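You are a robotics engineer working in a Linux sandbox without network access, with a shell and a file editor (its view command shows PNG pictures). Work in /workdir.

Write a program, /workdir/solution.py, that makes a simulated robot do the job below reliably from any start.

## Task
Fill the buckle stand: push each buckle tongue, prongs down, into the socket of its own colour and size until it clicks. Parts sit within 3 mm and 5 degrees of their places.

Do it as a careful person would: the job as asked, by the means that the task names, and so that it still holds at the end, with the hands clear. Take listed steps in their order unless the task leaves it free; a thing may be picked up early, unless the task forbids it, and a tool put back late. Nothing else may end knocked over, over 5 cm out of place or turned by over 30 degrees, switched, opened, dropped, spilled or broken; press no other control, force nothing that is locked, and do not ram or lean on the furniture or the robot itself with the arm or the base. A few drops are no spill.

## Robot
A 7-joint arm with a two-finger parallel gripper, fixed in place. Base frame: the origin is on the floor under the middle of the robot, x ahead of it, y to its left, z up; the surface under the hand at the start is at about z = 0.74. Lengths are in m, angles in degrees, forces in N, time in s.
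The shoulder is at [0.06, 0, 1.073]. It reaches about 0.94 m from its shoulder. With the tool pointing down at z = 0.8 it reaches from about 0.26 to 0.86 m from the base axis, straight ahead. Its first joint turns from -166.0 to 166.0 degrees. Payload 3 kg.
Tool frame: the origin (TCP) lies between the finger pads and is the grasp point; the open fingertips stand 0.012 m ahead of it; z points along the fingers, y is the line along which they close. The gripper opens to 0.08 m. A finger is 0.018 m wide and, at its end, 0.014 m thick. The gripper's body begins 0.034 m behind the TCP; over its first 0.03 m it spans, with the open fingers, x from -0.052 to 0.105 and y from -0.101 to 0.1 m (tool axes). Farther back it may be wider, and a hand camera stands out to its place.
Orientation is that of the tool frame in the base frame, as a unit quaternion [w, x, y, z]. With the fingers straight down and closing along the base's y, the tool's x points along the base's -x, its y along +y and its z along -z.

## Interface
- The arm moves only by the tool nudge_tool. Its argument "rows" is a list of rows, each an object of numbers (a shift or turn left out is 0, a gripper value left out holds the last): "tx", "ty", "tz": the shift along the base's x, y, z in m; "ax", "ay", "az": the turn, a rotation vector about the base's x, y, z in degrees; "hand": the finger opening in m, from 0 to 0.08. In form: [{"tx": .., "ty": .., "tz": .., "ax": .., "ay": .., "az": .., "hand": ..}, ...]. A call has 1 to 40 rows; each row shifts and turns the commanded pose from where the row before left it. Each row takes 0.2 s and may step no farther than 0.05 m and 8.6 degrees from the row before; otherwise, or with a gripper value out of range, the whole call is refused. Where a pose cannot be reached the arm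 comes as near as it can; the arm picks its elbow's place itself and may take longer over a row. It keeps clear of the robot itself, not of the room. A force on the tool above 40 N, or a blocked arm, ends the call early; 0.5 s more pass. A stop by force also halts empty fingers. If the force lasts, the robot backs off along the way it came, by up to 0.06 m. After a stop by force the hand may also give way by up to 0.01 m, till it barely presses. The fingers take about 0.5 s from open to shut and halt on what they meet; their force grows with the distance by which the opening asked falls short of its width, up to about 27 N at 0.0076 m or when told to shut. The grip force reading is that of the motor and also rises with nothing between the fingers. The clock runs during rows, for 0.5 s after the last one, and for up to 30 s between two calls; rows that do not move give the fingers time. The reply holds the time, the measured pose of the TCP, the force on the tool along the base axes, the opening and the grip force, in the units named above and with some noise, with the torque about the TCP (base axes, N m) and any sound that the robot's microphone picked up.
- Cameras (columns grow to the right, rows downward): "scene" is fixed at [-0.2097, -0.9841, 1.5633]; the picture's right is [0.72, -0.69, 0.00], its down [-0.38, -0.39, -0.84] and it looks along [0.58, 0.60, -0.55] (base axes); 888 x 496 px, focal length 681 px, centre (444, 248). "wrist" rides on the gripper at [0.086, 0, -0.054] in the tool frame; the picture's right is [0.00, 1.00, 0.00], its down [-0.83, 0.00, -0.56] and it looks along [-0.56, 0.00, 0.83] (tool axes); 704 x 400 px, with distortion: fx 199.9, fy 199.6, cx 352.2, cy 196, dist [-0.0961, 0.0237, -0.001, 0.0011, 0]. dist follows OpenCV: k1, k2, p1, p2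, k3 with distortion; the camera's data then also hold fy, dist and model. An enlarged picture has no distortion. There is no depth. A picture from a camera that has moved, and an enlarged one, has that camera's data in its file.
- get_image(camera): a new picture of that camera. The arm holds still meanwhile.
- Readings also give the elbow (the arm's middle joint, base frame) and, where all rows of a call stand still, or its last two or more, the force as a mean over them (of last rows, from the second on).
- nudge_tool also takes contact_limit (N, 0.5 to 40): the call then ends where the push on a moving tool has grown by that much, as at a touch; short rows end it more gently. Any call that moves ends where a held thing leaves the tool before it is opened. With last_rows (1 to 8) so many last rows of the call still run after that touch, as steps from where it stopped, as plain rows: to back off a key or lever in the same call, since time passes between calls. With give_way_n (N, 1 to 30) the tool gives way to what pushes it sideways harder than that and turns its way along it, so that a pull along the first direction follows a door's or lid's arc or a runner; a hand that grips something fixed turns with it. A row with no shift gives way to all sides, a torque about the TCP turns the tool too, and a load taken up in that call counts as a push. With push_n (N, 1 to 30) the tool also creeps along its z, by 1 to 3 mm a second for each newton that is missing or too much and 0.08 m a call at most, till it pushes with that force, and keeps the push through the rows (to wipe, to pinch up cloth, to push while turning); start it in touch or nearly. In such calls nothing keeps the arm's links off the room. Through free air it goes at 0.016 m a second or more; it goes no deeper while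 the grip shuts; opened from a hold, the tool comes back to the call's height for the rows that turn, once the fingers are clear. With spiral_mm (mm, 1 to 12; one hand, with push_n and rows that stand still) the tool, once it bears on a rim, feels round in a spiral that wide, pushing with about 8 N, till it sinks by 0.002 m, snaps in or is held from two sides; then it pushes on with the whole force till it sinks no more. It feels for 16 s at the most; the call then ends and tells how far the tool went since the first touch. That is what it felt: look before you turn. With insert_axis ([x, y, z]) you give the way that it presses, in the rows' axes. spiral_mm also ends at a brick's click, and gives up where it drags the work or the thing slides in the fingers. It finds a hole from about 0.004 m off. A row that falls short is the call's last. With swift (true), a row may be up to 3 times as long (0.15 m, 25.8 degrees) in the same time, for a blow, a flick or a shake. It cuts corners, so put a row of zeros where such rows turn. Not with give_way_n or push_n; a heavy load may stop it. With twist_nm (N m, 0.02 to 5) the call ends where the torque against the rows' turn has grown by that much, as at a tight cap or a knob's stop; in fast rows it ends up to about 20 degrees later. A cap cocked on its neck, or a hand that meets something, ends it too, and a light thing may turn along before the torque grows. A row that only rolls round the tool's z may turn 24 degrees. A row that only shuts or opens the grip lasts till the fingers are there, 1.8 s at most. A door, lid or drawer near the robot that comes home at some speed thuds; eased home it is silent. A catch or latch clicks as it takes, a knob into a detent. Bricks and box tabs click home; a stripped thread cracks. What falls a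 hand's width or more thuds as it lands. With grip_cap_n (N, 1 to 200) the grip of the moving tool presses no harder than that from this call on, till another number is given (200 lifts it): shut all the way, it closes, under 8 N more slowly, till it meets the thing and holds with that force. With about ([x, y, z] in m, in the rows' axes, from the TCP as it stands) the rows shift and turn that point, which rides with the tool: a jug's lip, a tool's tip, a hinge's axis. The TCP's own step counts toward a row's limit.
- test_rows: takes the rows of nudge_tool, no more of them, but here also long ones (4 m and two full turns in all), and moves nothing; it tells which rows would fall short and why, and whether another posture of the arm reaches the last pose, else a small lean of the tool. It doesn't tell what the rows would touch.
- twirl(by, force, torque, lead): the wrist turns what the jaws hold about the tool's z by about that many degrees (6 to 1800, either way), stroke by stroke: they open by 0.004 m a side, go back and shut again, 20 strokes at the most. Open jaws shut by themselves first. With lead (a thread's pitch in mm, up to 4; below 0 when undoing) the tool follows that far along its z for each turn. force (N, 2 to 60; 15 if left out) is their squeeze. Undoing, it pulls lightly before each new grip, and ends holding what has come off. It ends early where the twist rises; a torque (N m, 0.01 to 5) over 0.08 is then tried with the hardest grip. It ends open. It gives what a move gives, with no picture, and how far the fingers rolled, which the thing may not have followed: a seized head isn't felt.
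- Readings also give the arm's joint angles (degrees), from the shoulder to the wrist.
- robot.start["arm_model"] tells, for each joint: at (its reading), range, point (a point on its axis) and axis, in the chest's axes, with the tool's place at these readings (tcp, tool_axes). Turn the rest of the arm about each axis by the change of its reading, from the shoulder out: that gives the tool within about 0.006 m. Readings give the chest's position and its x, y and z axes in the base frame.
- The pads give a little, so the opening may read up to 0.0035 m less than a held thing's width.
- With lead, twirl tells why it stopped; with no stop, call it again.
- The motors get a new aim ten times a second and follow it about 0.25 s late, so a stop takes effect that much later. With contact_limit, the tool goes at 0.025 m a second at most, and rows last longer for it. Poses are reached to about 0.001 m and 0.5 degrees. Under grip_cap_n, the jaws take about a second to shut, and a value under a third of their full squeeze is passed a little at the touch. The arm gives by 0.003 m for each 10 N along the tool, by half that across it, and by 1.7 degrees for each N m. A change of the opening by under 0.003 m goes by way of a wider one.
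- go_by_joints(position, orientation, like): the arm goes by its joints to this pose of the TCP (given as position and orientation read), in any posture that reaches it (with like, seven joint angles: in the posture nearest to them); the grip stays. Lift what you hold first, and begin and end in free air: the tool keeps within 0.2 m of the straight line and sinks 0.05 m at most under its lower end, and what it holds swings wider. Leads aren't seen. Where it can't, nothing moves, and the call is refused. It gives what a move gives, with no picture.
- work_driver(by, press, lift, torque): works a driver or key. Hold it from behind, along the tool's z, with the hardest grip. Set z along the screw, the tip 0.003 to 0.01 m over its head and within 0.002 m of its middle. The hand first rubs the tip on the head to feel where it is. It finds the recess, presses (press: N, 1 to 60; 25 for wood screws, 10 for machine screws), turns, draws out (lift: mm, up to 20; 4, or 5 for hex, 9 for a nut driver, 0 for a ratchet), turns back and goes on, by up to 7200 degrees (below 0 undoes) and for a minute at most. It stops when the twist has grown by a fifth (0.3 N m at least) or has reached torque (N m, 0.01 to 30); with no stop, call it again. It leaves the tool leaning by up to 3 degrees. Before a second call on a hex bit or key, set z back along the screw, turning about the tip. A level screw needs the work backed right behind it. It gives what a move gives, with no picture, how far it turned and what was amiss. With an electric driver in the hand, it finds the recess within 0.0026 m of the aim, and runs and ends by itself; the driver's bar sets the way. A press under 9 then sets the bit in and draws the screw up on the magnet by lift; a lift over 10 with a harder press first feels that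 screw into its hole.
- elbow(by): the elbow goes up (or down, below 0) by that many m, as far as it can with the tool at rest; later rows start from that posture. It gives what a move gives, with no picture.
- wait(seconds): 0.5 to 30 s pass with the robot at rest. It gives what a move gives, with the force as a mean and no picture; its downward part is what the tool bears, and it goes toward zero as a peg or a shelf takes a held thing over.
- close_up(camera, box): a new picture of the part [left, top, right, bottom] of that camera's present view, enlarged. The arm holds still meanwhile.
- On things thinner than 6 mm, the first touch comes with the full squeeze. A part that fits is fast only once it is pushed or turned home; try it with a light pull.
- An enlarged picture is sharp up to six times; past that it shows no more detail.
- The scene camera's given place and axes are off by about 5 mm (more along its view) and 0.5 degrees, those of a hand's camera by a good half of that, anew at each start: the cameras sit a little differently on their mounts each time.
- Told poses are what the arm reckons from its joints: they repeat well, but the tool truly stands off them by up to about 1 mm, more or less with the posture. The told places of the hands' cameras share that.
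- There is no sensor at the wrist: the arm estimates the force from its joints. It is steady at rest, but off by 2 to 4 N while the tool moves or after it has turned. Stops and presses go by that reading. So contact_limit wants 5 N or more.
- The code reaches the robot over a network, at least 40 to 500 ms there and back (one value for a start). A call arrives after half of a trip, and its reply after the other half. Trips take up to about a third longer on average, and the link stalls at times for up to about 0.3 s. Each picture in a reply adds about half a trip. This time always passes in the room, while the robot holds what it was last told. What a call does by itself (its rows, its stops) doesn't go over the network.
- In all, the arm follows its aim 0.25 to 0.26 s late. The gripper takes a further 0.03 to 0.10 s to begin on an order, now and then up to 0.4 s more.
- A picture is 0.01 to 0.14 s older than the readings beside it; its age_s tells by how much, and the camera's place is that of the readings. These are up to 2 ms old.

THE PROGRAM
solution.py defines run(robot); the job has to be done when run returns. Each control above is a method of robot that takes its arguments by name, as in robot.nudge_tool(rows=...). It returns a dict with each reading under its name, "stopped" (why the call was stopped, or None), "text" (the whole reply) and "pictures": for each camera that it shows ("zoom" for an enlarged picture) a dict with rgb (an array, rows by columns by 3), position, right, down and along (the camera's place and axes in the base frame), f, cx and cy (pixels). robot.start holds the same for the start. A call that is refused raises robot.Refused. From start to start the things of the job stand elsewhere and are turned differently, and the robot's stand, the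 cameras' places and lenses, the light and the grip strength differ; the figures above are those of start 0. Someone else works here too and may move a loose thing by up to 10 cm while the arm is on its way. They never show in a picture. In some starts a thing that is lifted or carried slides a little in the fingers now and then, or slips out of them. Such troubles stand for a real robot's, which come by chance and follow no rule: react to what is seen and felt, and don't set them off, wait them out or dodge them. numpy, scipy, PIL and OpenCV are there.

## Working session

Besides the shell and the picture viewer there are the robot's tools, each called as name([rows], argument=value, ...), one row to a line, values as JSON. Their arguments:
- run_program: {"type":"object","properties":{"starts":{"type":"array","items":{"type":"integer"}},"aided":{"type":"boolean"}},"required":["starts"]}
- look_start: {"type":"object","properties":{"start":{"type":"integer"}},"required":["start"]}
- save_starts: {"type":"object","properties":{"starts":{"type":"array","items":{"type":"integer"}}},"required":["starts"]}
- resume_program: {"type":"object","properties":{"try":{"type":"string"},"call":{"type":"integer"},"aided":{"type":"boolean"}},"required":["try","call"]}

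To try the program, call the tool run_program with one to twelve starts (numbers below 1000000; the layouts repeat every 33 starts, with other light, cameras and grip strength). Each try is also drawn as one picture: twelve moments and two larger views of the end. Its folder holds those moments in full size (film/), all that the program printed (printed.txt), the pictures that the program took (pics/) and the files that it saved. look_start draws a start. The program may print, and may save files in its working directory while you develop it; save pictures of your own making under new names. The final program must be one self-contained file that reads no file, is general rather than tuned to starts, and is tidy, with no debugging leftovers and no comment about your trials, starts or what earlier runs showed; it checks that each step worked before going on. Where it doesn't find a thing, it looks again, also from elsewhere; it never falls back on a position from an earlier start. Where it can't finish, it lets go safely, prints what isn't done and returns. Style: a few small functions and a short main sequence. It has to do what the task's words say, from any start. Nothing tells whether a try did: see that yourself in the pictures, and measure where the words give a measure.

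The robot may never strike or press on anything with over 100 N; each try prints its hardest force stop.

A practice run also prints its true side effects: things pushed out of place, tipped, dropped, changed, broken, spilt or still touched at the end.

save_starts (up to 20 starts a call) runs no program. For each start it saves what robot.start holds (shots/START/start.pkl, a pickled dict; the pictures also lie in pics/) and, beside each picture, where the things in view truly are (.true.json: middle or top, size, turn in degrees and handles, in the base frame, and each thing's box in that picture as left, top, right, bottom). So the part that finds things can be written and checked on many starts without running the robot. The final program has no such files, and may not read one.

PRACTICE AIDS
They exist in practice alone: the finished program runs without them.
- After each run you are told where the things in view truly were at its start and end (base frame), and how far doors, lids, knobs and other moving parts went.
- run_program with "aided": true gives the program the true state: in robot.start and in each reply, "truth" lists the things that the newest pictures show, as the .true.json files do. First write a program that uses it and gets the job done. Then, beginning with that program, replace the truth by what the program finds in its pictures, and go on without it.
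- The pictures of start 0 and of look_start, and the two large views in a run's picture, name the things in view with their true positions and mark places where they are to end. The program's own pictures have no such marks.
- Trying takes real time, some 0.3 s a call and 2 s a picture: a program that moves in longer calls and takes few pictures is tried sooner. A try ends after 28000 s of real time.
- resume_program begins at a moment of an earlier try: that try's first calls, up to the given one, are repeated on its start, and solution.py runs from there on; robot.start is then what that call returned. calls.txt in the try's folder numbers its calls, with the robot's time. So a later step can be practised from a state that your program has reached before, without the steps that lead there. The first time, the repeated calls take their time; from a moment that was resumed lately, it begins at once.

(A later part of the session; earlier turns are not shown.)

View /workdir/dev/t48.png

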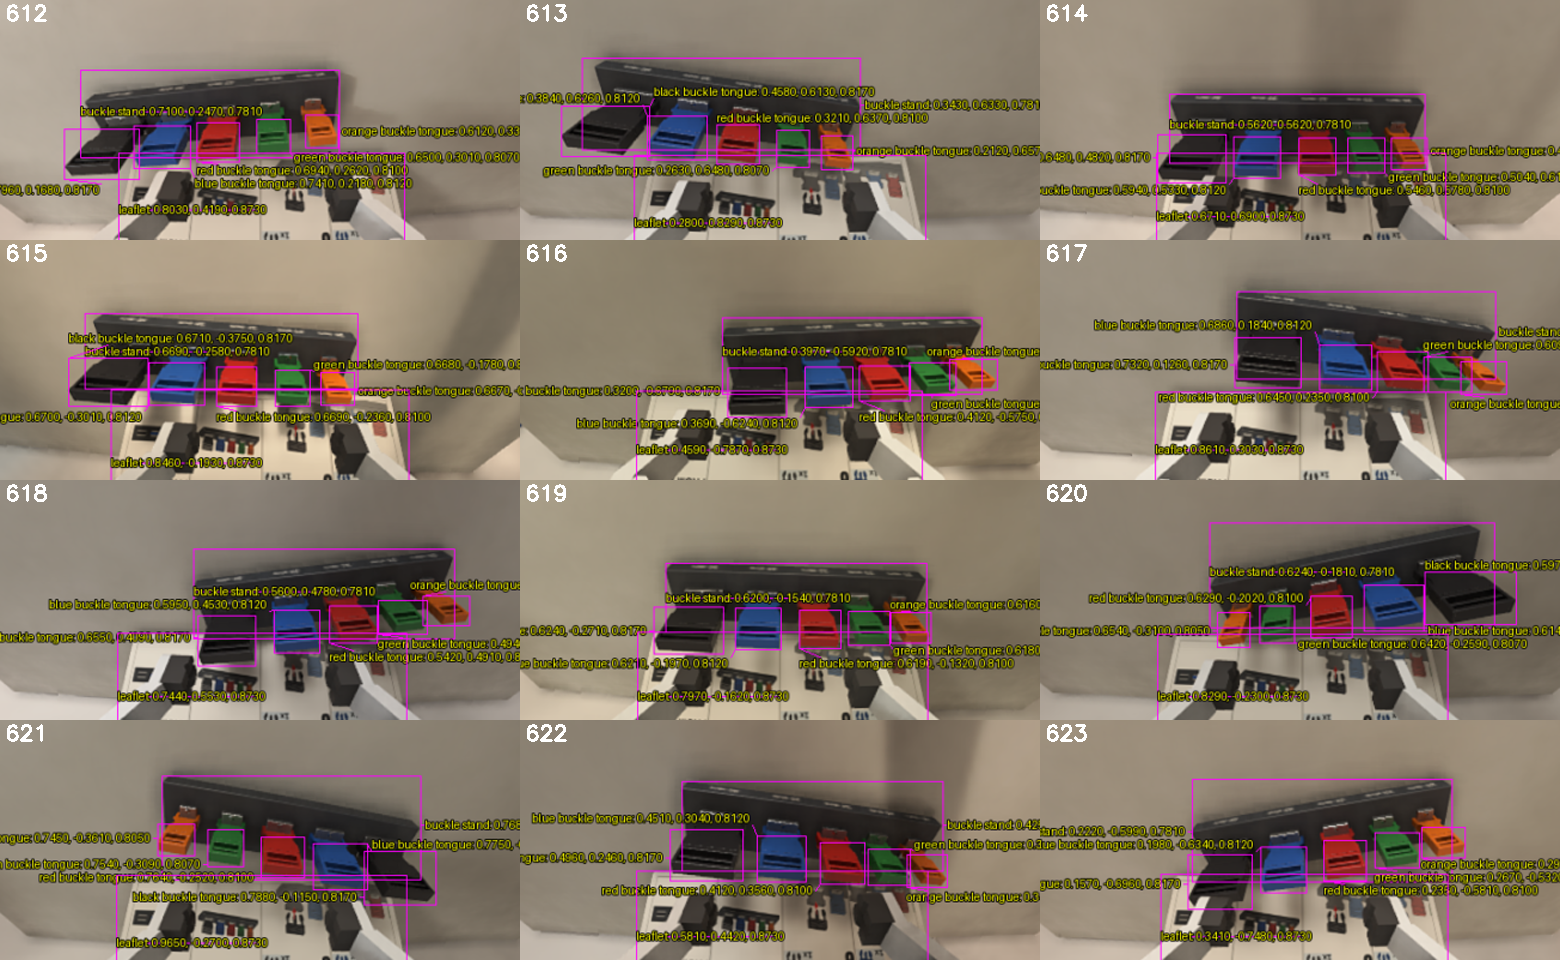

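View /workdir/dev/t49.png

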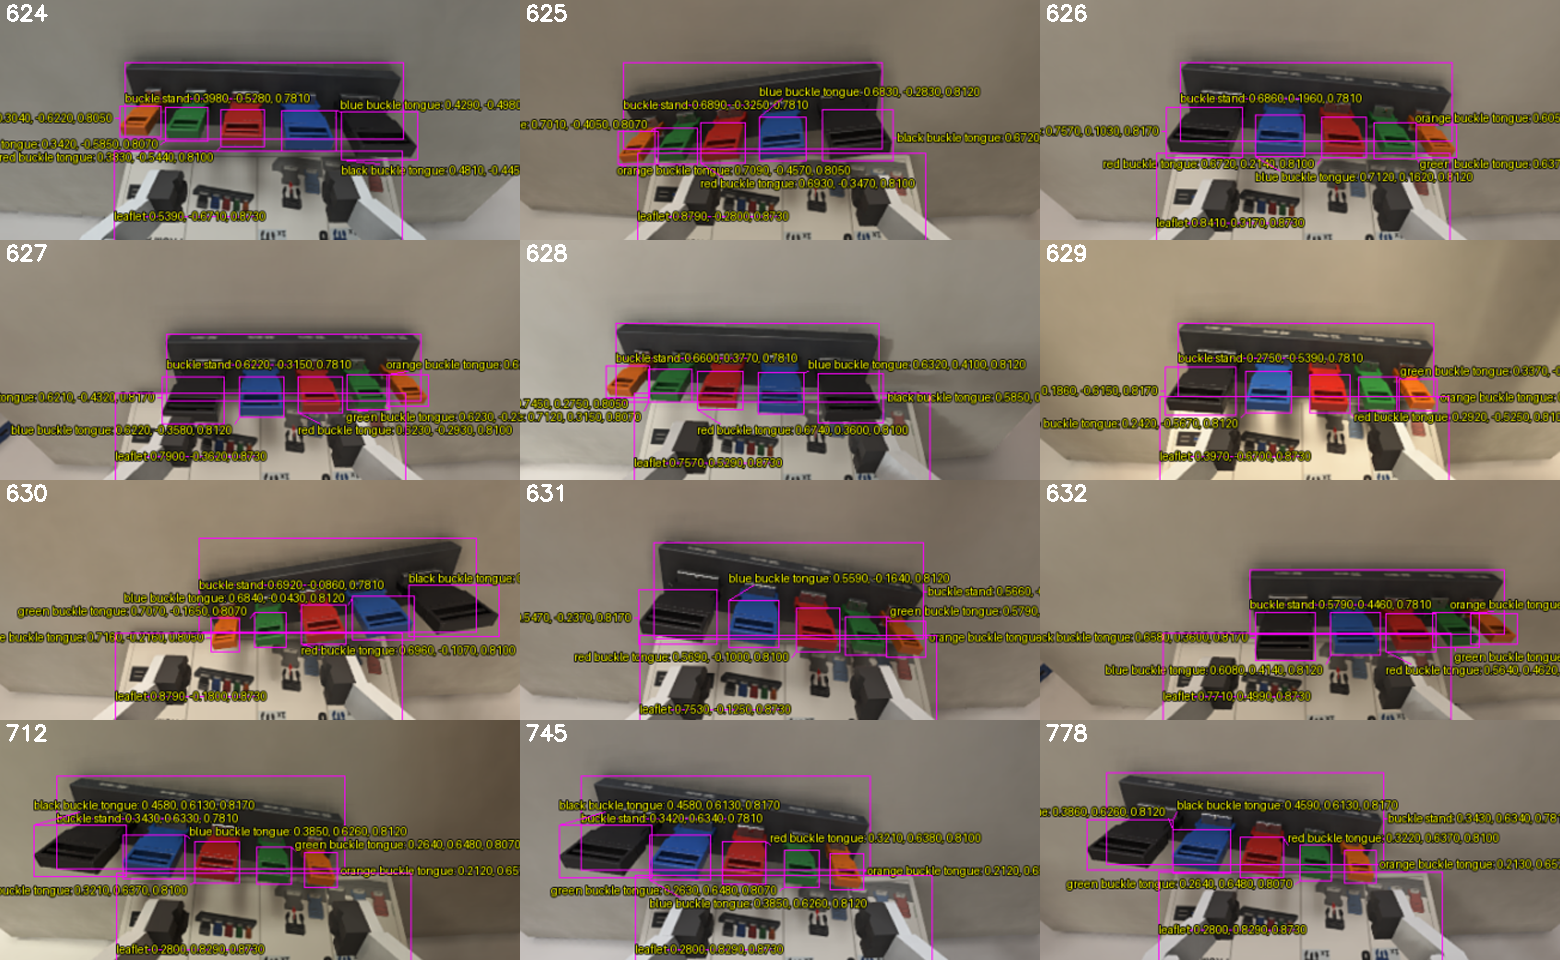

